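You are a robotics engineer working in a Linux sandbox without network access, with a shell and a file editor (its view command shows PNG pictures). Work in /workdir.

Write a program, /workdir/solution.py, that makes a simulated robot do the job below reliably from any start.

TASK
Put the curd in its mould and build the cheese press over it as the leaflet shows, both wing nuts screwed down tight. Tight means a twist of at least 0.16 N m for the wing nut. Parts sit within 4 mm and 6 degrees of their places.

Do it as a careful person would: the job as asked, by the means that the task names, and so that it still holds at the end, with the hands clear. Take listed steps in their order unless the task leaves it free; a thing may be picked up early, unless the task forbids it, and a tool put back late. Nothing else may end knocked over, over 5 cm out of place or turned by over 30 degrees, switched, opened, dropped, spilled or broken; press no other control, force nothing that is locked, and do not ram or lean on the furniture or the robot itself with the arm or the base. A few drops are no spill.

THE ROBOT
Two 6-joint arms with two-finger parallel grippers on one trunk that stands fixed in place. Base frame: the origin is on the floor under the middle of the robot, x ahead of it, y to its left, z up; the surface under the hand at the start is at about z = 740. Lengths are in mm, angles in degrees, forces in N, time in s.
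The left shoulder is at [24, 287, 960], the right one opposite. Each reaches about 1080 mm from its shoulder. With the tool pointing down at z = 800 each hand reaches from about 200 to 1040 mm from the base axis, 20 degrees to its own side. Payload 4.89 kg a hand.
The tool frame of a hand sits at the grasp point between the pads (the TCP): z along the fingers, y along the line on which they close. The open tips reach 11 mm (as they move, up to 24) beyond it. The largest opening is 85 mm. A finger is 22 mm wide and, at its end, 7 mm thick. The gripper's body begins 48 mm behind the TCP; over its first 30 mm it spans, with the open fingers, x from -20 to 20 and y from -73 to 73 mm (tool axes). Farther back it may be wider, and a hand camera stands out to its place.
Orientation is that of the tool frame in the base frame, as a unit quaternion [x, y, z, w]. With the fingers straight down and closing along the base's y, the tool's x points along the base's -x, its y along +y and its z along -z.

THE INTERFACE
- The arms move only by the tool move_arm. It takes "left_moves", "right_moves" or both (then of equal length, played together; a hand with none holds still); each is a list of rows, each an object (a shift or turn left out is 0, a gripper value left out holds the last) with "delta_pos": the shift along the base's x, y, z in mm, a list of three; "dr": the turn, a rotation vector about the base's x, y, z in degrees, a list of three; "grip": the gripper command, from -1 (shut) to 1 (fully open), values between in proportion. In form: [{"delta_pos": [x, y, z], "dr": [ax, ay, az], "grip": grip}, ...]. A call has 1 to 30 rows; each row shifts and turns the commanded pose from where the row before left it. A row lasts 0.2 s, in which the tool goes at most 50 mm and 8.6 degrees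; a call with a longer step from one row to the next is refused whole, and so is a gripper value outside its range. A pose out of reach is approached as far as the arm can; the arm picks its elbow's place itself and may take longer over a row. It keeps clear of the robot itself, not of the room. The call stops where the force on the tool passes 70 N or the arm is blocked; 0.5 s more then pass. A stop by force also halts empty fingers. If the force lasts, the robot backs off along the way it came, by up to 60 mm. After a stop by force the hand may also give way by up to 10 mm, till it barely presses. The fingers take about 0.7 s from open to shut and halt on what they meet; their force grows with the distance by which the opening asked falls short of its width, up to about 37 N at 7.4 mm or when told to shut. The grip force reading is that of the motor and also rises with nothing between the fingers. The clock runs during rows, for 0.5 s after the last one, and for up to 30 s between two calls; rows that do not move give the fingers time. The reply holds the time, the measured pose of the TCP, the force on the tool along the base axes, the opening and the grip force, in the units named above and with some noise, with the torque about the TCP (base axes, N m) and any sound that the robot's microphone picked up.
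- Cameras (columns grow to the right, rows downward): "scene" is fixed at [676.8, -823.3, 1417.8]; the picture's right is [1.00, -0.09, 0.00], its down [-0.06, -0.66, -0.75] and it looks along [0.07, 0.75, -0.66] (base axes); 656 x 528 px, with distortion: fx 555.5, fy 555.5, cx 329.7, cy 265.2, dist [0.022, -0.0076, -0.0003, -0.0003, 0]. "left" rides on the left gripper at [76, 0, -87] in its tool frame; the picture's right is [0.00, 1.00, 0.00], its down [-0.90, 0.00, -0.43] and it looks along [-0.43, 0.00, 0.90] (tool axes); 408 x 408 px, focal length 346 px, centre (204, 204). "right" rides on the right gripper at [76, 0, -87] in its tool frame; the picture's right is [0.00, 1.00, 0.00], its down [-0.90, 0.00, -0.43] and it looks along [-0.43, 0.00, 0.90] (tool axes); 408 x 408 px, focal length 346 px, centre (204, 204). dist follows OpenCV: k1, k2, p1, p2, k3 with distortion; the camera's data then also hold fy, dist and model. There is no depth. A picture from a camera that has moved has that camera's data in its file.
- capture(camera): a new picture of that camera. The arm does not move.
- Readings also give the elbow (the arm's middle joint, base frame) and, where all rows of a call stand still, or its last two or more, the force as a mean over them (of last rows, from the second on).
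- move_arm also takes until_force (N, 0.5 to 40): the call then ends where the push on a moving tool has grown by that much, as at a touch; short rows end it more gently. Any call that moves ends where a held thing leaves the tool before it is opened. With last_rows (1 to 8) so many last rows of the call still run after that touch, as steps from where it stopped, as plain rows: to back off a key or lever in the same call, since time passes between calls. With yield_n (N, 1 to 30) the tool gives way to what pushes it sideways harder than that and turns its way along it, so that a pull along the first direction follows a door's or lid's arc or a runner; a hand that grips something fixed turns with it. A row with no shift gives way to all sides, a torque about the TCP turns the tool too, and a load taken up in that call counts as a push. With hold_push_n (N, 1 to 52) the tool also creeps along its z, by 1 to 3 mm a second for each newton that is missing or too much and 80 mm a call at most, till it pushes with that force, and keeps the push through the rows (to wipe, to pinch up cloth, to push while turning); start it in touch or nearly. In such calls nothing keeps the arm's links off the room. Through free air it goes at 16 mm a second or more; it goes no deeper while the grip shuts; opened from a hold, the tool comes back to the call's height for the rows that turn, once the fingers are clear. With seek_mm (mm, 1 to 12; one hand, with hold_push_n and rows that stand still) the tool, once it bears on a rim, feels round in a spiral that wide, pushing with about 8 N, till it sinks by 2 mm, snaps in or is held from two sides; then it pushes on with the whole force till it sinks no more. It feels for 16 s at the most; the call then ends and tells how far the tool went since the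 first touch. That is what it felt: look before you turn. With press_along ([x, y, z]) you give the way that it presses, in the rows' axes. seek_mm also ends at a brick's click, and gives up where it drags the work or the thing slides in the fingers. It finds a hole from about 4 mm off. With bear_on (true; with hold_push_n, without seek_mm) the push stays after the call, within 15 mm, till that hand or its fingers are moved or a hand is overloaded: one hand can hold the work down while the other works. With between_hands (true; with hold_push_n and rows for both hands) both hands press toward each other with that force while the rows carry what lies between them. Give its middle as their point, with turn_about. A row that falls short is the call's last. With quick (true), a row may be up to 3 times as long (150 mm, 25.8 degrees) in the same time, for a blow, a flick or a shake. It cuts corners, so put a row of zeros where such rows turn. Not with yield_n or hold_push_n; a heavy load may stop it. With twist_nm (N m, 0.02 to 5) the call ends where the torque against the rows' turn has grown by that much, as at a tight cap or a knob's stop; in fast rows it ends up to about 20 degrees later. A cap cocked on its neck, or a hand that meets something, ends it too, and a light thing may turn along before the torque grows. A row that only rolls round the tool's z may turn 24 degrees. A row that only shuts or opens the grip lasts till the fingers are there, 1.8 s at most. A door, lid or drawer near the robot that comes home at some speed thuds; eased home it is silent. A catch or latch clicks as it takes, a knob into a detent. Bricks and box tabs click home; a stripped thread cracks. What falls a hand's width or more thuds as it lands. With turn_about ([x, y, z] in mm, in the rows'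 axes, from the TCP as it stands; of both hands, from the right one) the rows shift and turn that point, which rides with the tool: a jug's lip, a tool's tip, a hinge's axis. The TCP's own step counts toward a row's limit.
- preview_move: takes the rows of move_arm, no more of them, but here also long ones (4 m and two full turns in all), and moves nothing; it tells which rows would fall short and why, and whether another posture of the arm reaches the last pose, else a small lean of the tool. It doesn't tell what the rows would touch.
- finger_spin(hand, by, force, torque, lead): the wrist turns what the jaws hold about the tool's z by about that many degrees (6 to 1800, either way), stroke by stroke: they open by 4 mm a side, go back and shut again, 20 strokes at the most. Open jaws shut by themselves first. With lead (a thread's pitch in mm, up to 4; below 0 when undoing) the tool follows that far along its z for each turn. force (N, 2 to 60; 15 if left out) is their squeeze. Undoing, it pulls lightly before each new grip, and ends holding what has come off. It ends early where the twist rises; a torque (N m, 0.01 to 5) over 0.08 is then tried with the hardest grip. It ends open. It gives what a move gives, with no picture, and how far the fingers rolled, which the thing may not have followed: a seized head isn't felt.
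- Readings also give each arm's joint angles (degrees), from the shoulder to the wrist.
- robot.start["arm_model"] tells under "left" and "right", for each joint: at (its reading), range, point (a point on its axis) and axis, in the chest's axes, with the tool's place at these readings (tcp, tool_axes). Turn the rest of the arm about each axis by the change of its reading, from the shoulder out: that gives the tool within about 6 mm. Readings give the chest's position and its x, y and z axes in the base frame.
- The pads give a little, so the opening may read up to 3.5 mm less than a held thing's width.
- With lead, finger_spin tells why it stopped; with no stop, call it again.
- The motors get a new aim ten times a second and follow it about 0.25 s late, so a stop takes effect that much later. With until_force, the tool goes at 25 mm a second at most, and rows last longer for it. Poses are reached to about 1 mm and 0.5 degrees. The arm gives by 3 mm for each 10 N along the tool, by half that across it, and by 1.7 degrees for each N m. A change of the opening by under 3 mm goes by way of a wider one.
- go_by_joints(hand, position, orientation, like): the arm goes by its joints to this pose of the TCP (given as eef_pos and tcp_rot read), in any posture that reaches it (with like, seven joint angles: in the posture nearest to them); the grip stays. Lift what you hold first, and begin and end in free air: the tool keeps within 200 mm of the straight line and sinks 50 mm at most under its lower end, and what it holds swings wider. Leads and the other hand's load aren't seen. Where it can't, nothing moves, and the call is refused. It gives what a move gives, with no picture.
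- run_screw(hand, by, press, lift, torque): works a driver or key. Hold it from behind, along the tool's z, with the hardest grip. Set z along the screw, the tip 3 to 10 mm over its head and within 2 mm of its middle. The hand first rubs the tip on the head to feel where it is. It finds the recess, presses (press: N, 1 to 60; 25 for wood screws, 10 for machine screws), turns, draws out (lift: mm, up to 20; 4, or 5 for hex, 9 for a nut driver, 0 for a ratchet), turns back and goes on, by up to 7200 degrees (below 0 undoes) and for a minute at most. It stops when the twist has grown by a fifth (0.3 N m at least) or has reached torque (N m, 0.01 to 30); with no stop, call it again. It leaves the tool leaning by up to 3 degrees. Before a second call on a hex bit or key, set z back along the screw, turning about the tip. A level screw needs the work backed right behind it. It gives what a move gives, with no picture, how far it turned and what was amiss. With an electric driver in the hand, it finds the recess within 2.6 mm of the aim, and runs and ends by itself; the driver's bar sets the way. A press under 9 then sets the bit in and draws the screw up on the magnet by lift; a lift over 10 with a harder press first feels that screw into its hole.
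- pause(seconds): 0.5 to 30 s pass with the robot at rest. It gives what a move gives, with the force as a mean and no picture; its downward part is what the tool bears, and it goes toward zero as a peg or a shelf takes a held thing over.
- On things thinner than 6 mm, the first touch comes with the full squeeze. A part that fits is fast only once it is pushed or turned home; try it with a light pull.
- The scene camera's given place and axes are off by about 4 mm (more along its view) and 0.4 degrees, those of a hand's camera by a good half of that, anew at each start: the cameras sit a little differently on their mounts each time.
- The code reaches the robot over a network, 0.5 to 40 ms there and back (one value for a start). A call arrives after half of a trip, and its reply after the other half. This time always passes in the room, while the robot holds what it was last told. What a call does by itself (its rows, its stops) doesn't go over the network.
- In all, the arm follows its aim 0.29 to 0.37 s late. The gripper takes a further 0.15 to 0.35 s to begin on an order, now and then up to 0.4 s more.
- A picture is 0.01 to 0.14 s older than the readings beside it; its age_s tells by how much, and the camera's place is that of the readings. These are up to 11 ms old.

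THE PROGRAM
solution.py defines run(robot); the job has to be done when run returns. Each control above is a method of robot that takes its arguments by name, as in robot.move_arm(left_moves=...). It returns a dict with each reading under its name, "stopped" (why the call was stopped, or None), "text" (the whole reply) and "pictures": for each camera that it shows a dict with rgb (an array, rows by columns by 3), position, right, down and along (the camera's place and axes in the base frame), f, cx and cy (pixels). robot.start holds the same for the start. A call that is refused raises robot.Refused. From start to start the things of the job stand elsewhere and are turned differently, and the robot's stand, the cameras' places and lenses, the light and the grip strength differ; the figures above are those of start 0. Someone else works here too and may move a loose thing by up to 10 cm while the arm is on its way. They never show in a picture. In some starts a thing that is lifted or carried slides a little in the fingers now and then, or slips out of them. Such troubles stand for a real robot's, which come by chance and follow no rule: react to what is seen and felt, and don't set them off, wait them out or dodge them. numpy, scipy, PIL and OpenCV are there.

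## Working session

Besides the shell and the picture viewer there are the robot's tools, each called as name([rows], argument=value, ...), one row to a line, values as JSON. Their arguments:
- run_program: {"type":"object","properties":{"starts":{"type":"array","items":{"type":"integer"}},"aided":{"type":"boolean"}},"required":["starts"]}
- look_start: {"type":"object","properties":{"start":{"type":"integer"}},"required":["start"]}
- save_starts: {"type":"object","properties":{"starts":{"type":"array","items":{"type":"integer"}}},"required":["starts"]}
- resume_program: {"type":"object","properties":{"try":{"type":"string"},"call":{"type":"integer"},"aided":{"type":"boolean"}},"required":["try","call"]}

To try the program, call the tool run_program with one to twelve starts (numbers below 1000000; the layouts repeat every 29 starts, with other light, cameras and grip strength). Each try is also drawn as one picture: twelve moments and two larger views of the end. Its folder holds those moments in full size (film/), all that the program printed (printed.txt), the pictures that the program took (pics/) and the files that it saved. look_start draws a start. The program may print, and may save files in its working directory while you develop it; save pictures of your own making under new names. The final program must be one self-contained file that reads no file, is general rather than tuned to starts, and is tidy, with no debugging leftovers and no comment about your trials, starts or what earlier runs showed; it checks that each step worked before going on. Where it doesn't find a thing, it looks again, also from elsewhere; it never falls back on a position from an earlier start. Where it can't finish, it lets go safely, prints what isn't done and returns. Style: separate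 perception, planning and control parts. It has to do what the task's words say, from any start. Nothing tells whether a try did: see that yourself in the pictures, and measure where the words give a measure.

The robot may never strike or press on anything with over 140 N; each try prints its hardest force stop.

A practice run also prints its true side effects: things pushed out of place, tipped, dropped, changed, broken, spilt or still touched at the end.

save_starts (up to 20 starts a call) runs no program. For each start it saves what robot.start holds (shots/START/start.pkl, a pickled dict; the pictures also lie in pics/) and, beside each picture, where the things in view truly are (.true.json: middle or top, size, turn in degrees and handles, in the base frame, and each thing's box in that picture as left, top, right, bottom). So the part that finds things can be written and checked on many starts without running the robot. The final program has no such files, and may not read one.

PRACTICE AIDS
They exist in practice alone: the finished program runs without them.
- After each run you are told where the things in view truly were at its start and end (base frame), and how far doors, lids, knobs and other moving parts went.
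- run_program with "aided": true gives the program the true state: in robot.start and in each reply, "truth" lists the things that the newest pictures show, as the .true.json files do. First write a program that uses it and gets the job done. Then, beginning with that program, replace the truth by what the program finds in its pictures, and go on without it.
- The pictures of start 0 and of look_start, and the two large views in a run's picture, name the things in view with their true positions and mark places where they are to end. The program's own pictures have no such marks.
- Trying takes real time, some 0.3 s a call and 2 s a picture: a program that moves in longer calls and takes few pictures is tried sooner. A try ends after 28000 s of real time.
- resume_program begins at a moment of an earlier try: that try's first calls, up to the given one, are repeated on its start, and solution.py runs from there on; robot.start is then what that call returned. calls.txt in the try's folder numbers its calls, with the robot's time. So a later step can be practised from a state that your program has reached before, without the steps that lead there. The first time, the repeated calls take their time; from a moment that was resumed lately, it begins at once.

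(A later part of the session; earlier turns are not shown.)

```bash
cd /workdir && cat src/d_plan.py
```

```text
# ------------------------------------------------------------------------------------------------
# Planning
# ------------------------------------------------------------------------------------------------

APPROACH = 45.0  # from how far back the hand comes straight in


class Linkage:
    """The geometry of one arm, in the posture that it starts in."""
    UPPER, FORE, OFFSET, WRIST, TOOL, GIRTH = 425.0, 392.0, 134.0, 100.0, 242.0, 66.0
    LOW = np.array([-165, -90, 10, -60, 15, -166.0])
    HIGH = np.array([165, 108, 158, 268, 165, 166.0])

    def __init__(self, shoulder):
        self.shoulder, self.side = shoulder, np.sign(shoulder[1])

    def joints(self, T):
        """The six joint angles for a pose of the tool; the elbow is straight if it is too far."""
        x, z = T[:3, 0], T[:3, 2]
        wrist = T[:3, 3] - self.TOOL * z - self.shoulder
        reach = np.sqrt(max(wrist[:2] @ wrist[:2] - self.OFFSET ** 2, 1))
        swivel = bearing(wrist) + np.degrees(np.arctan2(self.side * self.OFFSET, reach))
        ahead, aside = heading(swivel), heading(swivel + 90)
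        dip = np.arctan2(-z[2], z @ ahead)
        link = np.sin(dip) * ahead + np.cos(dip) * UP
        out, up = reach - self.WRIST * np.sin(dip), wrist[2] - self.WRIST * np.cos(dip)
        excess = out ** 2 + up ** 2 - self.UPPER ** 2 - self.FORE ** 2
        elbow = np.arccos(np.clip(excess / (2 * self.UPPER * self.FORE), -1, 1))
        lift = np.arctan2(out, up) - np.arctan2(self.FORE * np.sin(elbow),
                                                self.UPPER + self.FORE * np.cos(elbow))
        swing = np.arccos(np.clip(-self.side * (z @ aside), -1, 1))
        roll = np.arctan2(self.side * (np.cross(link, x) @ z), -link @ x)
        angles = np.degrees([lift, elbow, lift + elbow + np.pi / 2 - dip, swing, roll])
        return np.array([-self.side * swivel, *angles])

    def reaches(self, T):
        q = self.joints(T)
        return bool(np.all((q > self.LOW) & (q < self.HIGH)))

    def turn_left(self, T):
        """How far the wrist can still turn clockwise."""
        return self.side * self.joints(T)[5] + self.HIGH[5]

    def drawn_in(self, T):
        """The pose itself, or one as much nearer to the shoulder as it takes to reach it."""
        for _ in range(100):
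            if self.joints(T)[2] > self.LOW[2]:
                break
            T = shifted(T, 4 * unit((self.shoulder - T[:3, 3]) * FLAT))
        return T

    def _axes(self, q):
        ahead, aside = heading(-self.side * q[0]), heading(90 - self.side * q[0])
        slopes = np.radians([q[1], q[1] + q[2], q[1] + q[2] - q[3] + 90, q[1] + q[2] - q[3] + 180])
        return -self.side * aside, np.outer(np.sin(slopes), ahead) + np.outer(np.cos(slopes), UP)

    def attitude(self, q):
        inward, (_, _, link, forward) = self._axes(q)
        z = np.sin(np.radians(q[4])) * forward + np.cos(np.radians(q[4])) * inward
        x = spin(-self.side * z, q[5]) @ -link
        return np.stack([x, np.cross(z, x), z], axis=1)

    def spine(self, T):
        """Points along the middle of the forearm and the wrist."""
        inward, (upper, fore, link, _) = self._axes(self.joints(T))
        legs = [self.shoulder + self.UPPER * upper, self.FORE * fore, self.OFFSET * inward,
                self.WRIST * link]
        bends = np.cumsum(legs, axis=0)
        return np.concatenate([np.linspace(a, b, 12) for a, b in zip(bends, bends[1:])])


@dataclass(eq=False)
class Grip:
    """A place to pinch a part: its y is the closing line, its z the plain way in; depth is how
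    far the finger tips best go past it."""
    frame: np.ndarray
    width: float
    depth: float


def grip(at, width, depth, attitude=down(0)):
    return Grip(pose(attitude, at), width, depth)


# The first grip of each kind is the one to build with; the others serve to lay it out afresh.
GRIPS = {
    BASE: [grip((ROD_X, 0, 200), 8, 14)],
    PAN: [grip((0, 47.3, 16), 4, 8, spin(X, -26.5) @ down(0))],
    MOULD: [grip((0, 0, 60), 69, 18)],
    CURD: [grip((0, 0, 43), 57, 10)],
    FOLLOWER: [grip((0, 0, 24), 14, 9), grip((0, 0, 6), 59, 6)],
    PUSHER: [grip((0, 0, 23), 46, 12)],
    BAR: [grip((-8, 0, 9), 32, 7), grip((50, 0, 9), 32, 7), grip((-50, 0, 9), 32, 7)],
    SPRING: [grip((0, 0, 18), 17.5, 10)],
    WASHER: [grip((0, 0, 3), 25, 4)],
    NUT: [grip((0, 0, 7), 16, 5.5), grip((0, 0, 18), 42, 8, down(90)), grip((16, 0, 17), 3.6, 4)],
}

# A nut on its rod isn't squeezed, for an off-centre grip would rock the press. The pads stand
# loosely beside the hub, and their edges take the wings along after a lag.
CRANK_HOLD, CRANK_OPENING, CRANK_LAG = pose(down(0), (0, 0, 27)), 21.0, 37.0
WINGS_CLEAR = 54.0  # the opening at which the hand turns freely round the wings


@dataclass(eq=False)
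class Grasp:
    """start is the part's pose, one of those that look alike; hold is the tool's pose in it."""
    link: Linkage
    start: np.ndarray
    hold: np.ndarray
    width: float
    opening: float


def cheapest(options, extra_cost):
    """Of (cost, option) pairs, the one that is cheapest with its extra cost added, or None."""
    best = None
    for cost, option in sorted(options, key=lambda pair: pair[0]):
        if best and cost >= best[0]:
            break
        cost += extra_cost(option)
        if cost < (best[0] if best else np.inf):
            best = cost, option
    return best


def lowest(tool, opening):
    return (hand(round(opening)).solid.corners @ tool[2, :3]).min() + tool[2, 3]


def gaps(bench, link, tool, opening, ignored=(), load=None, limit=12.0):
    """The air that the arm, the hand and its load leave to each obstacle, up to a limit."""
    movers = [Thing(hand(round(opening)), tool)] + ([load] if load else [])
    spine = link.spine(tool)
    found = [min(thing.distance(spine, link.GIRTH + limit) - link.GIRTH,
                 *(mover.gap(thing, limit) for mover in movers))
             for thing in bench.things if thing not in ignored]
    found += [bench.room_at(np.concatenate([mover.corners for mover in movers])).min(),
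              bench.room_at(spine).min() - link.GIRTH, spine[:, 2].min() - link.GIRTH - TABLE - 15]
    return np.minimum(found, limit)


def crowding(bench, link, tool, width, opening, ignored):
    """What it costs to come in to this pose open and to close there; infinite if it can't be."""
    if not (link.reaches(tool) and link.reaches(backed(tool, APPROACH))):
        return np.inf
    least = np.inf
    for back, wide in ((0, opening), (0, width), (APPROACH / 2, opening), (APPROACH, opening)):
        least = np.minimum(least, gaps(bench, link, backed(tool, back), wide, ignored))
        if least.min() < 0.8:
            return np.inf
    q = link.joints(tool)
    return 9 * np.sum((1 - least / 12) ** 3) + abs(q[5]) / 120 + max(0, 30 - q[2]) / 20


def holds(thing, plain):
    """The (cost, start, hold, width) of ways to pinch a thing; plain ones serve for building."""
    kind = thing.kind
    ends = [thing.pose, thing.flipped] if kind.reversible and thing.tilt > 45 else [thing.pose]
    starts = [end @ pose(spin(UP, yaw)) for end in ends
              for yaw in range(0, 360, 15 if kind.round else 180)]
    leans = [(roll, pose(spin(Y, pitch) @ spin(X, roll)))
             for pitch in ((0,) if plain else range(0, 360, 10))
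             for roll in ((0,) if plain or kind.round else (0, -9, 9, -17, 17))]
    grips = enumerate(GRIPS[kind][:1] if plain else GRIPS[kind])
    for (rank, pinch), start, (roll, lean) in product(grips, starts, leans):
        frame = start @ pinch.frame @ lean
        slant, skew, steep = frame[2, :3] * [1, 1, -1]
        if steep < 0.5 or abs(skew) > 0.46:
            continue
        touches = place(start @ pinch.frame, np.outer([1, -1], Y) * pinch.width / 2)
        tip, height = tip_reach(pinch.width), touches[:, 2].min() - TABLE - 0.6
        aside = np.sign(slant) * max(0, 11 - height / (abs(slant) + steep)) * (abs(slant) > 0.15)
        for shy, dodge in product((0, 3, 6), (0,) if plain else (0, -6, 6)):
            tool = frame @ pose(position=(aside + dodge, 0, pinch.depth - tip))
            tool = backed(tool, shy + max(0, TABLE + 0.6 - lowest(tool, pinch.width)) / steep)
            cover = min(tip - place(inverse(tool), touches)[:, 2].max(), 11 - abs(aside + dodge))
            if cover > 0.6:
                cost = (np.degrees(np.arccos(min(steep, 1))) / 12 + abs(roll) / 5 + 1.5 * rank
                        + 0.7 * shy + 0.3 * abs(dodge) + 0.8 * max(0, 4 - cover))
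                yield cost, start, inverse(start) @ tool, pinch.width


def rough_holds(thing):
    """Holds from above across whatever comes between the pads; the thing may shift in them."""
    for yaw, dodge in product(range(0, 360, 15), (0, -6, 6)):
        frame = pose(down(yaw), thing.middle) @ pose(position=(dodge, 0, 0))
        points = place(inverse(frame) @ thing.pose, thing.kind.solid.points)
        across = points[np.abs(points[:, 0]) < 11, 1]
        width, depth = np.ptp(across), min(6, thing.middle[2] - TABLE - 1)
        if width < 72:
            tool = frame @ pose(position=(0, across.min() + width / 2, depth - tip_reach(width)))
            yield 14 + 0.3 * abs(dodge) + width / 8, thing.pose, inverse(thing.pose) @ tool, width


def grasps(links, options):
    """Each way to pinch a thing with each arm, the fingers opened wide or just enough."""
    for (cost, start, hold, width), link, spare in product(options, links, (19, 10)):
        cost += 2.5 * (spare < 19) + apart(start[:3, 3], link.shoulder) / 400
        yield cost, Grasp(link, start, hold, width, min(width + spare, WIDE_OPEN))


def picking_cost(bench, thing, grasp):
    tool = grasp.start @ grasp.hold
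    if lowest(tool, grasp.opening) < TABLE + 0.3 or not grasp.link.reaches(tool):
        return np.inf
    if thing.kind is not PAN and Thing(hand(round(grasp.width + 6)), tool).gap(thing, 3) < 0.3:
        return np.inf
    failures = sum(np.linalg.norm(tool[:3, 3] - failed[:3, 3]) < 6
                   and np.abs(tool - failed)[:3, :3].max() < 0.3 for failed in bench.failed_grasps)
    if failures > 1:
        return np.inf
    return 8 * failures + crowding(bench, grasp.link, tool, grasp.width, grasp.opening, [thing])


def seatings(bench, link, seat, target, hold, ignored):
    """The cost and the yaw with which this arm best brings a part to its seat, or None."""
    width = GRIPS[seat.kind][0].width
    options = []
    for yaw in range(0, 360, 180 if seat.kind is BAR else 10):
        tool = target @ pose(spin(UP, yaw)) @ hold
        if link.reaches(shifted(tool, UP * (seat.entry - seat.level + 25))):
            options.append((abs(link.turn_left(tool) - 315) / 10 * (seat.kind is NUT), yaw))
    return cheapest(options, lambda yaw: crowding(
        bench, link, target @ pose(spin(UP, yaw)) @ hold, width, width + 10, ignored))


def builders(bench, links, seat, target, ignored):
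    """The arms that can bring a part to this seat, each with what that costs."""
    pinch = GRIPS[seat.kind][0]
    hold = backed(pinch.frame, tip_reach(pinch.width) - pinch.depth)
    found = {link: seatings(bench, link, seat, target, hold, ignored) for link in links}
    return {link: best[0] for link, best in found.items() if best}


def plan_plain_grasp(bench, able, thing):
    """The cost and the grasp with which a thing can go straight to its seat, or None."""
    if thing.tilt > 0.5:
        return None
    options = [(cost + able[grasp.link], grasp) for cost, grasp in grasps(able, holds(thing, True))]
    return cheapest(options, lambda grasp: picking_cost(bench, thing, grasp))


def plan_stroke(link, nut):
    """The pose astride a nut's wings that leaves the wrist most room to turn it."""
    tools = [nut.pose @ pose(spin(UP, yaw)) @ CRANK_HOLD for yaw in (0, 180)]
    return max(tools, key=lambda tool: link.turn_left(tool) * link.reaches(tool))


def plan_cranking_arm(bench, links, nut, ignored):
    """The arm that best reaches a nut on its rod, or None."""
    options = [(apart(nut.middle, link.shoulder) / 100, link) for link in links]
    best = cheapest(options, lambda link: crowding(
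        bench, link, plan_stroke(link, nut), CRANK_OPENING, WINGS_CLEAR, ignored))


def burdens(thing, loose):
    """The smaller parts that lie on a thing or lean against it."""
    return [other for other in loose
            if other.kind.solid.radius < 0.7 * thing.kind.solid.radius and other.gap(thing, 3) < 3]


def laid_out(thing, start, hold, width, opening):
    """The most upright pose on the table that the hand can give a thing with this hold."""
    for leaving in (0, 10, 20, 30, 45, 60, 75, 90, 180):
        rest = Thing(thing.kind, levelled(start, start[:3, 3], leaving))
        rest.pose = shifted(rest.pose, UP * (TABLE - rest.corners[:, 2].min()))
        tool = rest.pose @ hold
        if tool[2, 2] < -0.45 and min(lowest(tool, width), lowest(tool, opening)) > TABLE - 1.2:
            return rest
    return None


def free_places(bench, thing, links, avoided):
    """The (cost, point) of open places on the table that the arms reach with ease."""
    taken = (bench.room <= 0) | (bench.inland < 25)
    for other in [other for other in bench.things if other is not thing] + list(avoided):
        taken |= footprint(other.corners, taken.shape, AREA[0, 0])
    space = CELL * ndimage.distance_transform_edt(~taken) - thing.kind.solid.half[:2].min()
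    cost = np.maximum(0, 75 - space) / 8 + apart(AREA, thing.middle) / 120
    for link in links:
        far = apart(AREA, link.shoulder)
        cost += np.maximum(0, np.abs(far - 640) - 170) / 25 + np.maximum(0, far - 885) / 3
    cost[space < 14] = np.inf
    for spacing in range(40, 100, 2):
        cell = np.unravel_index(np.argmin(cost), cost.shape)
        if np.isfinite(cost[cell]):
            yield cost[cell], AREA[cell]
            cost[apart(AREA, AREA[cell]) < spacing] = np.inf


def plan_rest(bench, thing, grasp, builder, avoided=()):
    """A pose on open table, handy for the builder, that the grasp can give the thing, or None."""
    rest = laid_out(thing, grasp.start, grasp.hold, grasp.width, grasp.opening)
    if rest is None:
        return None
    options, handy_places = [], 0
    for cost, point in free_places(bench, thing, {grasp.link, builder}, avoided):
        handy = plan_plain_grasp(bench, {builder: 0}, Thing(thing.kind, pose(position=point)))
        moved = shifted(rest.pose, (point - rest.middle) * FLAT)
        options += [(cost + 25 * (not handy) + abs(yaw) / 150, turned(moved, spin(UP, yaw), point))
                    for yaw in range(-180, 180, 20)]
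        handy_places += bool(handy)
        if handy_places == 8:
            break

    def extra_cost(goal):
        there, tool = Thing(thing.kind, goal), goal @ grasp.hold
        if not grasp.link.reaches(tool) or bench.at(bench.inland, there.corners).min() < 12:
            return np.inf
        air = min(there.gap(other, 30) for other in [*bench.things, *avoided] if other is not thing)
        if min(air, bench.room_at(there.corners).min()) < 12:
            return np.inf
        crowded = crowding(bench, grasp.link, tool, grasp.width, grasp.opening, [thing])
        return (30 - air) / 6 + crowded

    best = cheapest(options, extra_cost)


def plan_laying_out(bench, links, thing, builder, avoided=()):
    """A grasp and a goal that leave the thing in the open and as upright as can be, or None."""
    options = []
    for cost, start, hold, width in [*holds(thing, False), *rough_holds(thing)]:
        rest = laid_out(thing, start, hold, width, min(width + 19, WIDE_OPEN))
        if rest:
            lean = angle((rest.pose @ hold)[:3, 2], -UP)
            cost += lean / 25 + rest.tilt / 7 + 14 * (rest.tilt > 25)
            options.append((cost, start, hold, width))
    options = [(cost + 2 * (grasp.link is not builder), grasp)
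               for cost, grasp in grasps(links, options)]
    for _ in range(6):
        best = cheapest(options, lambda grasp: picking_cost(bench, thing, grasp))
        if best is None:
            return None
        grasp = best[1]
        goal = plan_rest(bench, thing, grasp, builder, avoided)
        if goal is not None:
            return grasp, goal
        options = [(cost, other) for cost, other in options if other.link is not grasp.link
                   or angle(other.hold[:3, 2], grasp.hold[:3, 2]) > 5]
    return None


def plan_views(bench, link, thing):
    """Up to three poses of the tool from which its camera sees the thing from well-spread sides."""
    options = []
    for yaw, lean, further in product(range(0, 360, 20), (0, 15, 30), (0, 60, 140)):
        attitude = down(yaw) @ spin(Y, -lean)
        sight = attitude @ MOUNT[:3, 2]
        eye = thing.middle - sight * (150 + thing.kind.solid.radius + further)
        tool = pose(attitude, eye - attitude @ MOUNT[:3, 3])
        if link.reaches(tool) and lowest(tool, WIDE_OPEN) > thing.corners[:, 2].max() + 38:
            options.append((lean / 8 + further / 30 + abs(link.joints(tool)[5]) / 60, tool))

    def extra_cost(tool):
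        eye = (tool @ MOUNT)[:3, 3]
        top = thing.middle + UP * thing.kind.solid.half[2]
        hidden = any(other.kind.solid.hides(place(inverse(other.pose), [top]),
                                            place(inverse(other.pose), eye))[0]
                     for other in bench.things if other is not thing)
        if gaps(bench, link, tool, WIDE_OPEN, limit=20).min() < 20:
            return np.inf
        return 8 * hidden

    chosen = []
    for _ in range(3):
        sights = [(tool @ MOUNT)[:3, 2] for tool in chosen]
        nearness = [max([0] + [40 - angle((tool @ MOUNT)[:3, 2], sight) for sight in sights])
                    for _, tool in options]
        best = cheapest([(cost + near / 3, tool) for (cost, tool), near in zip(options, nearness)
                         if near < 30], extra_cost)
        chosen += [best[1]] if best else []
    return sorted(chosen, key=lambda tool: link.joints(tool)[5])


def plan_calibration(link, base):
    """Poses over the base that turn the camera to three sides of it."""
    sides = [down(yaw - 20 * link.side) for yaw in (-110, 0, 110)]
    return [pose(side, base.middle * FLAT + back * side[:, 0] + UP * (TABLE + height))
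            for side, back, height in zip(sides, (50, 30, 20), (300, 265, 265))]


def plan_lookouts(bench, link, point):
    """Poses from which the camera overlooks the table around a point, from three sides."""
    point = np.minimum(point, [np.inf, bench.wall - 240, np.inf])
    sides = [down(bearing(point - link.shoulder) + yaw) for yaw in (-60, 0, 60)]
    return [pose(side, point * FLAT + 70 * side[:, 0] + UP * (TABLE + 290)) for side in sides]


def plan_high_route(link, start, goal):
    """A route above all that can stand on the table, for when the map isn't to be trusted."""
    height = max(start[2, 3], goal[2, 3], TABLE + 290)
    line = ground_track(link, start, goal)
    return [link.drawn_in(shifted(T, UP * height)) for T in line] + [goal]


def ground_track(link, start, goal):
    """Poses at no height on the straight way from start to goal, turned as the wrist turns best."""
    first, last = link.joints(start), link.joints(goal)
    turn = np.linalg.norm(turn_between(start[:3, :3], goal[:3, :3]))
    turn = max(turn, abs(last[5] - first[5]) - 30)
    count = int(max(apart(start[:3, 3], goal[:3, 3]) / 30, turn / 8)) + 2
    return [pose(link.attitude(q), at * FLAT) for q, at in
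            zip(np.linspace(first, last, count), np.linspace(start[:3, 3], goal[:3, 3], count))]


def plan_route(bench, link, start, goal, opening, floor, load=None):
    """Poses that lead straight up, across no higher than the way demands, and down to the goal."""
    line = ground_track(link, start, goal)

    def is_clear(tool):
        carried = load and Thing(load.kind, tool @ inverse(start) @ load.pose)
        if min(lowest(tool, opening), carried.corners[:, 2].min() if load else np.inf) < floor:
            return False
        return gaps(bench, link, tool, opening, [load], carried, 22).min() >= 22

    heights = []
    for T in line:
        height = max(min(start[2, 3], goal[2, 3]), heights[-1] - 30 if heights else start[2, 3])
        while height < TABLE + 380 and not is_clear(link.drawn_in(shifted(T, UP * height))):
            height += 10
        heights.append(height)
    heights[-1] = max(heights[-1], goal[2, 3])
    steps = np.abs(np.subtract.outer(*[np.arange(len(line))] * 2))
    heights = np.max(heights - 30 * np.maximum(steps - 1, 0), axis=1)
    return [link.drawn_in(shifted(T, UP * height)) for T, height in zip(line, heights)] + [goal]


def sweep_of(base, shift):
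    return [Thing(BASE, shifted(base.pose, share * shift)) for share in (0.3, 0.65, 1)]


def plan_drag(bench, links, base, loose):
    """The least shift of the base that brings both rods within reach, and the parts in its way."""
    tops = place(base.pose, block((-ROD_X, 0, ROD_X), (0,), (ROD_TOP + 75,)))
    shifts = [length * heading(way) for length in range(10, 160, 10) for way in range(0, 360, 15)]

    def within_reach(point):
        return any(link.reaches(pose(down(0), point)) for link in links)

    def in_the_way(shift):
        sweep = sweep_of(base, shift)
        return [thing for thing in bench.things if thing is not base and shift.any()
                and min(thing.gap(ghost, 20) for ghost in sweep) < min(20, thing.gap(base, 20) - 1)]

    def extra_cost(shift):
        there = Thing(BASE, shifted(base.pose, shift))
        fixed = [thing.gap(there, 20) for thing in in_the_way(shift) if thing not in loose]
        if shift.any() and min(fixed + [bench.at(bench.inland, there.corners).min()]) < 10:
            return np.inf
        return 30 * len(in_the_way(shift))

    options = [(np.linalg.norm(shift), shift) for shift in [np.zeros(3)] + shifts
               if all(map(within_reach, tops + shift))]
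    best = cheapest(options, extra_cost)
    return best and (best[1], in_the_way(best[1]))
```

```bash
cd /workdir && cat tmp/mock.py; cat src/devtail.py
```

```text
exec(open('dev.py').read())
KINDS={k.name:k for k in list(NM.values())+[PEG]}
class Refused(Exception): pass
def load_bench(lay):
    b=Bench.__new__(Bench);b.bare,b.inland,b.room,th=pickle.load(open(f'tmp/bench{lay}.pkl','rb'));b.things=[Thing(KINDS[n],p,0.8) for n,p in th];b.failed_grasps=[];b.wall=AREA[b.inland>0][:,1].max()+80;return b
class Mock:
    Refused=Refused
    def __init__(s):
        s.T={'left':pose(down(0),(593,139,1030)),'right':pose(down(0),(611,-456,1090))};s.w={'left':85.,'right':85.};s.clock=0;s.calls=0;s.m=0;s.width=0;s.pinched=None;s.notes=[]
        s.start=dict(s.reply(),**{'chest position':[0,0,960],'arm_model':{'left':{'point':[[60,420,0]]},'right':{'point':[[60,-420,0]]}}})
    def reply(s,stopped=None):
        r={'stopped':stopped}
        for h in s.T: r.update({h+'_tcp_rot':Rotation.from_matrix(s.T[h][:3,:3]).as_quat(),h+'_eef_pos':s.T[h][:3,3].copy(),h+'_opening':s.w[h],h+'_moment':[0,0,s.m]})
        return r
    def pause(s,seconds): s.clock+=seconds;s.calls+=1;return s.reply()
    def note(s,t):
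        if t not in s.notes: s.notes.append(t)
    def move_arm(s,left_moves=None,right_moves=None,**k):
        h='left' if left_moves else 'right';rows=left_moves or right_moves;assert 1<=len(rows)<=30;s.calls+=1;s.clock+=0.5
        arm=[a for a in job.arms.values() if a.side==h][0];s.m=0
        for r in rows:
            d=np.array(r.get('delta_pos',[0,0,0.]));dr=np.array(r.get('dr',[0,0,0.]));s.clock+=0.2
            assert np.linalg.norm(d)<=50 and (np.linalg.norm(dr)<=8.6 or (np.linalg.norm(dr)<=24 and angle(abs(dr@s.T[h][:3,2])*s.T[h][:3,2],dr*np.sign(dr@s.T[h][:3,2]))<.5)),r
            T=s.T[h]=pose(Rotation.from_rotvec(dr,degrees=True).as_matrix()@s.T[h][:3,:3],s.T[h][:3,3]+d)
            if 'grip' in r:
                assert -1<=r['grip']<=1,r
                w=(r['grip']+1)*42.5;w=w if w>0 else (16 if s.pinched is None or job.seats[-2].part and not job.seats[-1].part and s.pinched is job.seats[-2].part else s.width);s.clock+=0.7*(abs(w-s.w[h])>1);s.w[h]=w
            q=arm.link.joints(T)
            if np.any(q<arm.link.LOW-[3,3,5,3,3,6]) or np.any(q>arm.link.HIGH+[3,3,3,3,3,6]): s.note(f'reach {h} {STAGE[0]} {np.flatnonzero((q<arm.link.LOW)|(q>arm.link.HIGH))}')
            ld=arm.load and Thing(arm.load.kind,T@inverse(arm.grasp.hold))
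            if np.linalg.norm(d)>5 or np.linalg.norm(dr)>4 and 'twist_nm' not in k and 'hold_push_n' not in k:
                ign=[arm.load,s.pinched];g=gaps(job.bench,arm.link,T,s.w[h],ign,ld,limit=4)
                if g.min()<0.5:
                    names=[t.kind.name for t in job.bench.things if t not in ign]+['fixture','fixture-arm','table-arm'];s.note(f'hit {names[np.argmin(g)]} {STAGE[0]} {g.min():.0f}')
            if 'until_force' in k and ld:
                if ld.corners[:,2].min()<TABLE-0.01 and d[2]<0:
                    s.T[h]=shifted(T,UP*(TABLE-ld.corners[:,2].min()));return s.reply('touch')
                if ld.kind is NUT and ld.pose[2,3]<958 and ld.pose[2,3]>940: s.T[h]=shifted(T,UP*(958-ld.pose[2,3]));return s.reply('touch')
                if ld.kind is NUT and d[2]>0 and 950<ld.pose[2,3]<965: s.T[h]=shifted(T,-d);return s.reply('pull')
            if 'twist_nm' in k:
                s.turned=getattr(s,'turned',{});key=tuple((T[:2,3]/40).round());s.turned[key]=s.turned.get(key,0)+np.linalg.norm(dr)
                if s.turned[key]>9/PITCH*360: s.m=0.3;return s.reply('twist')
        return s.reply()
STAGE=[''];MOVED=[]
def refit(thing,views,others): return Thing(thing.kind,thing.pose.copy(),0.8)
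def refit_held(thing,view,others): return Thing(thing.kind,thing.pose.copy(),0.8)
def recognise(guess,views,others=()):
    t=min([t for t in ALL if t.kind is guess.kind],key=lambda t:np.linalg.norm(t.middle-guess.middle));p=t.pose
    if t.tilt<25 and t in MOVED or t.tilt<1: p=levelled(p,t.middle);p[2,3]=TABLE if p[2,3]<TABLE+6 else p[2,3]
    return Thing(t.kind,p.copy(),0.8)
def shows_top(t,v): return True
def relocate(b,r,v,o): return Thing(BASE,b.pose.copy(),0.8)
def look(s): s.pause();s.robot.clock+=0;s.robot.pics=getattr(s.robot,'pics',0)+1;return None
Arm.look=look
def survey(s):
    s.sweep(0);s.bench=B
    for link,arm in s.arms.items(): s.views_from(arm,plan_calibration(link,s.base))
    for t in list(B.things):
        if t.kind in(SPRING,NUT): STAGE[0]='inspect';n=[len(plan_views(B,l,t)) for l in s.arms];max(n)<3 and robot.note(f'views {n}');s.inspect_again(t)
Job.survey=survey
Job.search=lambda s,kind,near=None,views=None:recognise(Thing(kind,pose(position=near-kind.solid.middle)),None)
_p=Job.pinch
def pinch(s,thing,grasp):
    robot.width=grasp.width;robot.pinched=thing;tool=grasp.start@grasp.hold;STAGE[0]=thing.kind.name
    g=gaps(s.bench,grasp.link,tool,grasp.opening,[thing]).min()
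    OUT.append(f"{thing.kind.name.split()[-1][:4]}{'LR'[int(grasp.link.side<0)]}"+(f'(t{thing.tilt:.0f},l{angle(tool[:3,2],-UP):.0f},w{grasp.width:.0f})' if thing.tilt>.5 or tool[2,2]>-.99 and thing.kind is not PAN else '')+(f'[g{g:.1f}]' if g<4 else ''))
    return _p(s,thing,grasp)
Job.pinch=pinch
_s=Job.set_down
def set_down(s,arm,goal): MOVED.append(arm.load);OUT.append(f'>{Thing(arm.load.kind,goal).tilt:.0f}');_s(s,arm,goal)
Job.set_down=set_down
_t=Job.tighten
def tighten(s): robot.pinched=None;robot.width=16;STAGE[0]='tighten';return _t(s)
Job.tighten=tighten
_print=print
def print(*a):
    if not a[0].endswith(('in its place.','N m.')) and not a[0].startswith('Not done') and '{'+a[0]+'}' not in OUT[-1:]: OUT.append('{'+a[0]+'}')
for lay in map(int,sys.argv[1:]):
    B=load_bench(lay);ALL=list(B.things);robot=Mock();OUT=[];t0=time.time();STAGE[0]='survey'
    job=Job(robot);job.bench=B
    try: job.do()
    except (Mishap,Stuck) as e: OUT.append(f'STOP {e}')
    job.finish()
    _print(lay,f'cpu {time.time()-t0:.0f} sim {robot.clock:.0f} calls {robot.calls} pics {robot.pics}',' '.join(OUT).replace('{The press is built and tight.}','OK'),robot.notes,flush=True)


# ---- development only ----
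import json, pickle, time, traceback
LOG = open('log.txt', 'w'); STATE = dict(job=None, n=0, truth=[], clock=0, reply=None)
np.set_printoptions(precision=1, suppress=True, linewidth=200)
NAMES = {'press base': BASE, 'peg board': BOARD, 'curd saucer': SAUCER, 'whey pan': PAN, 'cheese mould': MOULD, 'wrapped curd': CURD, 'follower disc': FOLLOWER, 'blue pusher': PUSHER, 'press bar': BAR, 'press spring': SPRING, 'thick washer': WASHER, 'wing nut': NUT}
_print = print
def log(*a): _print(f"{STATE['clock']:6.1f} c{STATE.get('calls',0)}", *a, file=LOG, flush=True)
def print(*a): log('##', *a); a[0].endswith('in its place.') or _print(*a)
class Spy:
    def __init__(s, robot): s.robot, s.start, s.Refused = robot, robot.start, robot.Refused
    def note(s, r): STATE['clock'] = r.get('clock', STATE['clock']); STATE['calls'] = STATE.get('calls', 0) + 1
    def pause(s, **k):
        r = s.robot.pause(**k); s.note(r); STATE['reply'] = r; return r
    def capture(s, **k):
        r = s.robot.capture(**k); s.note(r); STATE['truth'] = r.get('truth') or []; return r
    def move_arm(s, **k):
        r = s.robot.move_arm(**k); s.note(r); STATE['reply'] = r
        h = 'left' if 'left_moves' in k else 'right'; rows = k.pop(h + '_moves')
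        d = sum(np.array(w.get('delta_pos', [0, 0, 0.])) for w in rows); a = np.linalg.norm(sum(np.array(w.get('dr', [0, 0, 0.])) for w in rows))
        sound = [l for l in r['text'].split('\n') if any(w in l.lower() for w in ('sound', 'hear', 'thud', 'crack', 'click', 'microph'))]
        log(f"   {h[0]} n{len(rows)} d{d} a{a:.1f} {k or ''} -> {np.array(r[h+'_eef_pos'])} F{np.array(r[h+'_wrist_force'])} M{r[h+'_moment']} w{r[h+'_opening']} g{r[h+'_grasp_force']}", 'STOP ' + r['stopped'][:150] if r['stopped'] else '', sound or '')
        return r
def tell(t):
    c = [u for u in STATE['truth'] if NAMES.get(u['name']) is t.kind]; s = f"{t.kind.name} q{t.quality:.2f} {t.middle} z{t.pose[2,3]:.1f} tilt{t.tilt:.1f} yaw{bearing(t.pose[:3,0]):.1f}"
    if c:
        u = min(c, key=lambda u: np.linalg.norm(np.array(u['centre']) - t.middle)); s += f" | err{t.middle - u['centre']} foot{u['foot_top_z'][0]} tilt{u['tilt']} yaw{u['yaw']}"
    return s
def wrap_fn(name):
    f = globals()[name]
    def g(*a, **k):
        t0 = time.process_time(); r = f(*a, **k); log(f"  {name} {time.process_time()-t0:.1f}s", tell(r)); return r
    globals()[name] = g
for _n in ('refit', 'refit_held', 'recognise', 'relocate'): wrap_fn(_n)
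def wrap_method(name):
    f = getattr(Job, name)
    def g(s, *a, **k):
        log('>', name, *[x.kind.name if hasattr(x, 'kind') else x.name if isinstance(x, Kind) else f'w{x.width:.0f}/{x.opening:.0f} lean{angle((x.start@x.hold)[:3,2],-UP):.0f}' if isinstance(x, Grasp) else '' for x in a]); return f(s, *a, **k)
    setattr(Job, name, g)
for _n in ('survey', 'sweep', 'inspect', 'search', 'pinch', 'set_down', 'lay_out', 'fill', 'put_on', 'lower', 'check_seated', 'start_nut', 'screw', 'bear_on', 'tighten', 'reach_nut', 'slide', 'centre_mould', 'bring_base_within_reach', 'finish'): wrap_method(_n)
_look = Arm.look
def look(s):
    v = _look(s); j = STATE['job']; n = STATE['n'] = STATE['n'] + 1; r = STATE['reply']
    cv2.imwrite(f'v{n:03d}.png', v.rgb[:, :, ::-1].astype(np.uint8)); things = j.bench.things if j.bench else []
    pickle.dump(dict(side=s.side, tool=s.tool, opening=s.opening, f=v.focal, centre=v.centre, mount=s.camera.mount, colour=s.camera.table_colour, things=[(t.kind.name, t.pose) for t in things], load=things.index(s.load) if s.load in things else None, truth=STATE['truth']), open(f'v{n:03d}.pkl', 'wb'))
    log(f"  look v{n:03d} {s.tool[:3,3]} F{np.array(r[s.side+'_wrist_force'])} M{r[s.side+'_moment']}"); return v
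Arm.look = look
_survey = Job.survey
def survey(s):
    _survey(s); b = s.bench
    pickle.dump((b.bare, b.inland, b.room, [(t.kind.name, t.pose) for t in b.things]), open('bench.pkl', 'wb'))
    for t in b.things:
        if t.kind is not PEG: log('  map', tell(t))
Job.survey = survey
_init = Job.__init__
def init(s, robot): STATE['job'] = s; _init(s, Spy(robot))
Job.__init__ = init
_run = run
def run(robot):
    try: _run(robot)
    except Exception: log(traceback.format_exc()); _print(traceback.format_exc()[-600:])
```

```bash
cd /workdir && cat src/b_cat.py src/c_see.py
```

```text
# ------------------------------------------------------------------------------------------------
# Catalogue: the parts (origin in the middle of the underside, z up), the hand and the leaflet
# ------------------------------------------------------------------------------------------------

TABLE = 740.0
ROD_X, ROD_TOP, PEG_SHOULDER = 77.0, 219.0, 18.0
LEVELS = np.array([0, 10, 16, PEG_SHOULDER])  # table, peg board, bar, peg


@dataclass(eq=False)
class Kind:
    name: str
    colour: str
    solid: Solid
    round: bool = True
    reversible: bool = False


def wing(side):
    outline = [(6.5, 1.5), (10.5, 3.5), (21, 14.5), (20.5, 22), (13.5, 22), (6.5, 12)]
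    return np.array([(side * x, y, z) for x, z in outline for y in (-1.8, 1.8)])


def bore(radius, top, bottom=0, x=0):
    return [(radius, top, 1, x), (radius, bottom, -1, x)]


BASE = Kind("base", "dark wood", Solid(
    [block((-104.5, 104.5), (-61.8, 61.8), (6, 32))]
    + [lathe((4, 32), (4, ROD_TOP), at=(x, 0), sides=12) for x in (-ROD_X, ROD_X)],
    [(44.5, 37.5, 1, 0), (48.5, 37.5, 1, 0)], 5), round=False)
BOARD = Kind("peg board", "dark wood", Solid(
    [block((-99.5, 99.5), (-49.5, 49.5), (0, 10))]), round=False)
PEG = Kind("peg", "dark wood", Solid(
    [lathe((8, 10), (8, PEG_SHOULDER), sides=12), lathe((3, PEG_SHOULDER), (3, 24), sides=8)]))
PEG_PLACES = block((-65, 0, 65), (-26, 26), (0,))
SAUCER = Kind("saucer", "grey", Solid([lathe((36, 0), (59, 12))], mouth=58))
PAN = Kind("pan", "grey", Solid(
    [lathe((42, 0), (52.2, 20.5))], [(50, 20.5, 1, 0)], mouth=51, seen_from=1))
MOULD = Kind("mould", "grey", Solid(
    [lathe((34.5, 0), (34.5, 74))], [(31.5, 74, 1, 0)], mouth=31))
CURD = Kind("curd", "cream", Solid(
    [lathe((24, 0), (28.5, 5), (28.5, 49), (24, 54))]), reversible=True)
FOLLOWER = Kind("follower", "pale wood", Solid(
    [lathe((28.6, 0), (29.4, 12)), lathe((7, 12), (7, 30), (5, 33), sides=18)], spacing=3))
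PUSHER = Kind("pusher", "blue", Solid(
    [lathe((23, 0), (23, 36))], bore(7.3, 36), 3), reversible=True)
BAR = Kind("bar", "pale wood", Solid(
    [block((-98, 98), (-16, 16), (0, 16))], bore(4.4, 16, x=-ROD_X) + bore(4.4, 16, x=ROD_X)),
    round=False, reversible=True)
SPRING = Kind("spring", "red", Solid(
    [lathe((8.5, 0.5), (8.5, 27.5), sides=24)], bore(5.5, 27.5, 0.5), 2), reversible=True)
WASHER = Kind("washer", "grey", Solid(
    [lathe((12.5, 0), (12.5, 5))], bore(4.2, 5), 2.5), reversible=True)
NUT = Kind("wing nut", "brass", Solid(
    [lathe((8, 0), (8, 12), sides=24), wing(1), wing(-1)], bore(3.6, 12), 2), round=False)
PITCH = 1.25


@dataclass(eq=False)
class Thing:
    kind: Kind
    pose: np.ndarray
    quality: float = 0.0

    @property
    def middle(self):
        return place(self.pose, self.kind.solid.middle)

    @property
    def corners(self):
        return place(self.pose, self.kind.solid.corners)

    @property
    def points(self):
        return place(self.pose, self.kind.solid.points)

    @property
    def tilt(self):
        return angle(self.pose[:3, 2], UP)

    @property
    def flipped(self):
        """The pose with the other end up."""
        return turned(self.pose, spin(self.pose[:3, 0], 180), self.middle)

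    def distance(self, points, limit):
        return self.kind.solid.distance(place(inverse(self.pose), points), limit)

    def gap(self, other, limit):
        """About how much air there is between two things, if less than limit."""
        sizes = self.kind.solid.radius + other.kind.solid.radius
        if np.linalg.norm(self.middle - other.middle) > sizes + limit:
            return limit
        return min(self.distance(other.points, limit), other.distance(self.points, limit))


@dataclass(eq=False)
class Seat:
    """A step of the leaflet. Heights are above the table: level is that of the part's underside
    in its place, entry that of the rim or tip which it has to get past."""
    kind: Kind
    level: float
    entry: float
    x: float = 0.0
    centred_on: Kind = BASE
    tips_above: float = 0.0
    part: Thing = None

    @property
    def on_rod(self):
        return self.entry == ROD_TOP


def leaflet():
    """The steps in their order."""
    def pair(kind, level, **more):
        return [Seat(kind, level, ROD_TOP, x, **more) for x in (-ROD_X, ROD_X)]

    return [Seat(PAN, 34, 38), Seat(MOULD, 38, 56),
            Seat(CURD, 42, 112, centred_on=MOULD, tips_above=114),
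            Seat(FOLLOWER, 96, 112, centred_on=MOULD), Seat(PUSHER, 108, 129, centred_on=FOLLOWER),
            Seat(BAR, 144, ROD_TOP), *pair(SPRING, 160), Seat(BAR, 188, ROD_TOP),
            *pair(WASHER, 204, tips_above=205), *pair(NUT, 209)]


MOUNT = pose(spin(Y, -25.47) @ spin(UP, 90), (76, 0, -86.7))
WIDE_OPEN = 85.0


def tip_reach(opening):
    """How far the finger tips stand out beyond the TCP at this opening."""
    return -32.8 + np.sqrt(57.0 ** 2 - (opening / 2 - 5.8) ** 2)


def finger_pieces(opening):
    """The pads and knuckles at this opening, as convex pieces in the tool frame."""
    half, tip = opening / 2, tip_reach(opening)
    pad = np.concatenate([block((-11, 11), (half, half + 7), (tip,)),
                          block((-11, 11), (half, half + 12.5), (tip - 7, tip - 38))])
    knuckle = np.concatenate([block((-14, 14), (half, half + 15), (tip - 34,)),
                              block((-20, 20), (half - 4, half + 31), (tip - 45,)),
                              block((-20, 20), (half - 4, 45 + 0.33 * opening), (-48, -78))])
    return [piece * [1, side, 1] for piece in (pad, knuckle) for side in (1, -1)]


@lru_cache(maxsize=None)
def hand(opening):
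    """The whole hand with its camera, at an opening in whole mm."""
    body = [block((-22, 22), (-45, 45), (-48, -98)), lathe((42, -96), (42, -205), sides=12),
            block((20, 100), (-18, 18), (-76, -115)), block((-58, -20), (-18, 18), (-78, -120))]
    return Kind("hand", "grey", Solid(finger_pieces(opening) + body, spacing=7))


PADS = Kind("open pads", "grey", Solid(
    [np.concatenate([block((11,), (44, 49.1), (-26.7, 10.8)),
                     block((-11,), (42.5, 49.1), (-26.7, 10.8))]) * [1, side, 1]
     for side in (1, -1)], spacing=1.5))


# ------------------------------------------------------------------------------------------------
# Perception
# ------------------------------------------------------------------------------------------------

# Each colour is a stretch in the plane of log(red / green) and log(blue / green), both taken
# relative to the table top, which cancels the light and the camera's colour cast.
COLOURS = {
    "table": ((0.0, 0.02), (-0.02, -0.12)),
    "grey": ((0.18, 0.2), (0.24, -0.05)),
    "cream": ((0.26, -0.16), (0.29, -0.36)),
    "pale wood": ((0.43, -0.2), (0.54, -0.35)),
    "dark wood": ((0.44, 0.0), (0.68, -0.36)),
    "brass": ((0.38, -0.46), (0.62, -1.15)),
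    "red": ((0.95, 0.1), (2.2, 0.05)),
    "blue": ((-0.1, 0.5), (-0.5, 0.7)),
}

# How far a pose may stray in a fit: along its own axes and about them.
RESTING = np.array([20, 20, 0.01, 0.01, 0.01, 10])
UPRIGHT = np.array([5, 5, 3, 0.01, 0.01, 10])
SLIDING = np.array([0.01, 0.01, 6, 0.01, 0.01, 0.01])
SHIFTING = np.array([0.6, 0.03, 0.6, 0.3, 8, 0.3])
LOOSE = np.array([5.0, 5, 5, 10, 10, 10])
MOUNTED = np.array([2.0, 2, 2, 0.3, 0.3, 0.3])


def lookup(image, uv):
    """The image's values at pixel positions of any shape."""
    flat = uv.reshape(-1, 2).astype(np.float32)
    rows = np.resize(flat, (-(-len(flat) // 1024), 1024, 2))
    values = cv2.remap(image, rows, None, cv2.INTER_LINEAR, borderMode=cv2.BORDER_REPLICATE)
    channels = image.shape[2:]
    return values.reshape(-1, *channels)[:len(flat)].reshape(*uv.shape[:-1], *channels)


def blank(mask, uv):
    """Zeroes the mask within the hull of the pixels and a margin around it."""
    outline = cv2.convexHull(uv.round().astype(np.int32))
    cv2.fillConvexPoly(mask, outline, 0)
    cv2.polylines(mask, [outline], True, 0, 13)


class Camera:
    """What is learnt about a hand camera: its true mount and how it sees the table's colour."""

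    def __init__(self):
        self.mount = MOUNT
        self.table_colour = None

    def learn_colour(self, views):
        """Takes the table's colour to be the commonest one over the work place."""
        ground = block(range(520, 950, 4), range(-500, 500, 4), (TABLE,))
        pixels = np.concatenate([view.colours_at(ground) for view in views])
        hues = np.log((pixels[:, [0, 2]] + 4) / (pixels[:, 1:2] + 4))
        counts, edges = np.histogramdd(hues, bins=100, range=[(-1, 1)] * 2)
        peak = np.unravel_index(ndimage.gaussian_filter(counts, 2.5).argmax(), counts.shape)
        pixels = pixels[np.linalg.norm(hues - edges[0][list(peak)] - 0.01, axis=1) < 0.1]
        unshaded = pixels[:, 1] >= np.percentile(pixels[:, 1], 25)
        self.table_colour = np.median(pixels[unshaded], axis=0)


class View:
    """One picture of a hand camera, with the tool's pose and opening when it was taken."""

    def __init__(self, picture, camera, tool, opening):
        self.rgb, self.camera, self.tool = picture["rgb"].astype(np.float32), camera, tool
        self.focal, self.centre = picture["f"], np.array([picture["cx"], picture["cy"]]) - 0.5
        self.clear = np.zeros(self.rgb.shape[:2], np.float32)
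        self.clear[2:-2, 2:-2] = 1
        for piece in finger_pieces(opening):
            blank(self.clear, self.project(place(tool, piece)))
        red, green, blue = np.moveaxis(cv2.GaussianBlur(self.rgb, (0, 0), 0.7), -1, 0)
        grey = (red + green + blue) / 3
        self.texture = np.dstack([grey, 1.5 * (red - green), 1.5 * (blue - green)])
        self._shares = None

    @property
    def eye(self):
        return self.tool @ self.camera.mount

    def project(self, points):
        local = place(inverse(self.eye), points)
        return local[..., :2] / np.maximum(local[..., 2:], 5) * self.focal + self.centre

    def shows(self, point, radius):
        """Whether some of a ball lies within the picture."""
        local = place(inverse(self.eye), point)
        return np.abs(local[:2]).max() < local[2] * self.centre[0] / self.focal + 1.2 * radius

    def without(self, things):
        """The same view with the places of these things left out."""
        rest = copy(self)
        rest.clear = self.clear.copy()
        for thing in things:
            if self.shows(thing.middle, thing.kind.solid.radius):
                for piece in thing.kind.solid.pieces:
                    blank(rest.clear, self.project(place(thing.pose, piece)))
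        return rest

    def colours_at(self, points):
        """The colours of those of the points that are in the picture."""
        uv = self.project(points)
        return lookup(self.rgb, uv)[lookup(self.clear, uv) > 0.9]

    def share(self, colour):
        """For each pixel, how surely it has this colour (0 to 1)."""
        if self._shares is None:
            smooth = cv2.GaussianBlur(self.rgb, (0, 0), 0.8)
            logs = np.log((smooth + 4) / (self.camera.table_colour + 4))
            chroma = logs[..., [0, 2]] - logs[..., 1:2]
            spread = 0.06 + 1.5 / (smooth.mean(axis=2) + 4)
            misses = []
            for a, b in np.array(list(COLOURS.values()), np.float32):
                along = np.clip((chroma - a) @ (b - a) / ((b - a) @ (b - a)), 0, 1)
                misses.append(np.sum((chroma - a - along[..., None] * (b - a)) ** 2, axis=2))
            odds = np.exp((np.min(misses, axis=0) - misses) / (2 * spread ** 2))
            self._shares = dict(zip(COLOURS, (odds / odds.sum(axis=0)).astype(np.float32)))
        return self._shares[colour]

    def across(self, points, tangents, outward):
        """Pixels of edge points, the edges' outward normals there, and pixels per mm along them."""
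        uv = self.project(points)
        along = self.project(points + tangents) - uv
        normals = unit(along)[:, ::-1] * [1, -1]
        side = np.sum(normals * (self.project(points + outward) - uv), axis=1, keepdims=True)
        return uv, np.where(side < 0, -normals, normals), np.linalg.norm(along, axis=1)

    def edges_near(self, uv, normals, span):
        """The offset and the strength of the likeliest edge across each point, within span."""
        steps = np.arange(-round(2 * span) - 2, round(2 * span) + 3) / 2
        lines = uv[:, None] + steps[:, None] * normals[:, None]
        aside = normals[:, None, ::-1] * [1, -1]
        profile = sum(lookup(self.texture, lines + k * aside) for k in (-1, 0, 1)) / 3
        change = np.linalg.norm(profile[:, 2:] - profile[:, :-2], axis=2)
        change /= profile[..., 0].mean(axis=1, keepdims=True) + 25
        before, here, after = change[:, :-2], change[:, 1:-1], change[:, 2:]
        peaks = np.where((here >= before) & (here > after), here, 0)
        best = np.argmax(np.sqrt(peaks) * np.exp(-0.7 * (steps[2:-2] / span) ** 2), axis=1)
        a, b, c = (values[np.arange(len(uv)), best] for values in (before, here, after))
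        fraction = np.clip((a - c) / np.minimum(2 * (a - 2 * b + c), -1e-6), -0.5, 0.5)
        return steps[2:-2][best] + 0.5 * fraction, peaks[np.arange(len(uv)), best]


def visible_edges(thing, view, others=()):
    """Indices of the thing's edge samples that the view shows, and which are on the outline."""
    solid, eye = thing.kind.solid, view.eye[:3, 3]
    outline, crease = solid.edges_seen(place(inverse(thing.pose), eye))
    shown = np.flatnonzero(outline | crease)
    if thing.kind is PADS:
        return shown[np.abs(solid.tangents[shown, 0]) < 0.5], None
    shown = shown[lookup(view.clear, view.project(place(thing.pose, solid.points[shown]))) > 0.9]
    ray = unit(thing.middle - eye)
    for other in [thing] + [other for other in others if other is not thing]:
        miss = np.linalg.norm(np.cross(other.middle - eye, ray))
        if len(shown) and miss < 1.3 * (solid.radius + other.kind.solid.radius):
            points = place(inverse(other.pose) @ thing.pose, solid.points[shown])
            shown = shown[~other.kind.solid.hides(points, place(inverse(other.pose), eye))]
    return shown, outline[shown]


def zoom(thing, view):
    """By how much to widen tolerances in pixels for a thing that is seen from close by."""
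    distance = np.linalg.norm(thing.middle - view.eye[:3, 3])
    return 1.0 if thing.kind is PADS else max(1.0, 0.6 * view.focal / distance)


def measure(thing, view, shown, span):
    """World points, pixels, normals, weights, offsets and strengths of the edges in a view."""
    solid, attitude = thing.kind.solid, thing.pose[:3, :3]
    points = place(thing.pose, solid.points[shown])
    uv, normals, scale = view.across(points, solid.tangents[shown] @ attitude.T,
                                     solid.outward[shown] @ attitude.T)
    weights = np.minimum(solid.lengths[shown] * scale / 4, 1.5)
    return (points, uv, normals, weights) + view.edges_near(uv, normals, span)


def painted(solid):
    """Which edge samples have the kind's colour: all but those of the base's steel rods."""
    return solid.points[:, 2] < 80


def nudged(T, twist):
    """The pose T after a small shift and turn (radians), both in its own frame."""
    return T @ pose(Rotation.from_rotvec(twist[3:]).as_matrix(), twist[:3])


def fit(things, views, slack, others=(), spans=(7, 5, 4, 3, 2, 2), cameras=(), frame=None):
    """Moves the things till their edges lie on the pictures' edges, and grades the result.

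    slack is how far each may stray along (mm) and about (degrees) its own axes, or those of the
    given frame. The mounts of the cameras that are named are corrected along with the poses.
    """
    axes = {thing: pose(position=thing.kind.solid.middle) if frame is None
            else inverse(thing.pose) @ frame for thing in things}
    prior = np.ravel([[*slack[:5], 0.01 if thing.kind.round and frame is None else slack[5]]
                      for thing in things] + [MOUNTED] * len(cameras))
    prior = prior * np.resize([1, 1, 1] + [np.pi / 180] * 3, len(prior))
    strayed = np.zeros(len(prior))
    sights = [(thing, view) for thing, view in product(things, views)
              if view.shows(thing.middle, thing.kind.solid.radius)]
    sights += [(Thing(PADS, view.tool), view) for view in views if view.camera in cameras]
    for span in spans:
        lhs, rhs = np.diag(prior ** -2.0), -strayed * prior ** -2.0
        for thing, view in sights:
            shown, _ = visible_edges(thing, view, others)
            if len(shown) < 6:
                continue
            wide = span * zoom(thing, view)
            points, uv, normals, weights, offsets, strengths = measure(thing, view, shown, wide)
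            local = place(inverse(view.eye), points)
            inward = np.sum(normals * (view.centre - uv), axis=1)
            pull = np.column_stack([normals * view.focal, inward]) / local[:, 2:]
            rows = np.zeros((len(shown), len(prior)))
            if thing in things:
                own = pull @ view.eye[:3, :3].T @ (thing.pose @ axes[thing])[:3, :3]
                levers = place(inverse(axes[thing]), thing.kind.solid.points[shown])
                i = 6 * things.index(thing)
                rows[:, i:i + 6] = np.hstack([own, np.cross(levers, own)])
            if view.camera in cameras:
                j = 6 * (len(things) + cameras.index(view.camera))
                rows[:, j:j + 6] = -np.hstack([pull, np.cross(local, pull)])
            weights = weights * np.minimum(strengths / 0.12, 1) / (1 + (2.5 * offsets / wide) ** 2)
            weights *= (span / wide) ** 2
            lhs += rows.T @ (rows * weights[:, None])
            rhs += rows.T @ (offsets * weights)
        step = np.linalg.solve(lhs, rhs)
        strayed += step
        for thing, twist in zip(things, step.reshape(-1, 6)):
            thing.pose = nudged(thing.pose @ axes[thing], twist) @ inverse(axes[thing])
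        for camera, twist in zip(cameras, step.reshape(-1, 6)[len(things):]):
            camera.mount = nudged(camera.mount, twist)
    for thing in things:
        thing.quality = grade(thing, views, others)


def grade(thing, views, others=()):
    """How well the pictures bear out the thing at its pose (0 to 1), by edges and by colour."""
    edges, colours = np.array([0.0, 3.0]), np.array([0.0, 1.0])
    for view in views:
        shown, outline = visible_edges(thing, view, others)
        if len(shown) >= 6:
            wide = 2 * zoom(thing, view)
            _, uv, normals, weights, offsets, strengths = measure(thing, view, shown, wide)
            found = np.minimum(strengths / 0.1, 1) * np.exp(-(offsets / (0.75 * wide)) ** 2)
            inside = lookup(view.share(thing.kind.colour), uv - 1.25 * wide * normals)
            outline = outline & painted(thing.kind.solid)[shown]
            edges += found @ weights, weights.sum()
            colours += inside @ (weights * outline), weights @ outline
    return edges[0] / edges[1] * min(1.0, colours[0] / colours[1] / 0.6)


def find_pads(view):
    """Shifts the camera's mount till the open pads are drawn on their picture."""
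    pads = Thing(PADS, view.tool)
    shown, _ = visible_edges(pads, view)
    points, _, normals, *_ = measure(pads, view, shown, 2)
    shifts = block(*[np.arange(-8, 8.1, 0.8)] * 3)
    uv = view.project(points - shifts[:, None])
    grey = np.log(view.texture[..., 0] + 20)
    contrast = np.abs(lookup(grey, uv + 1.5 * normals) - lookup(grey, uv - 1.5 * normals))
    ends = np.abs(PADS.solid.tangents[shown, 1]) > 0.5
    best = shifts[np.argmax(np.minimum(contrast, 0.4) @ (1 + 2 * ends))]
    view.camera.mount = inverse(view.tool) @ shifted(view.eye, best)
```

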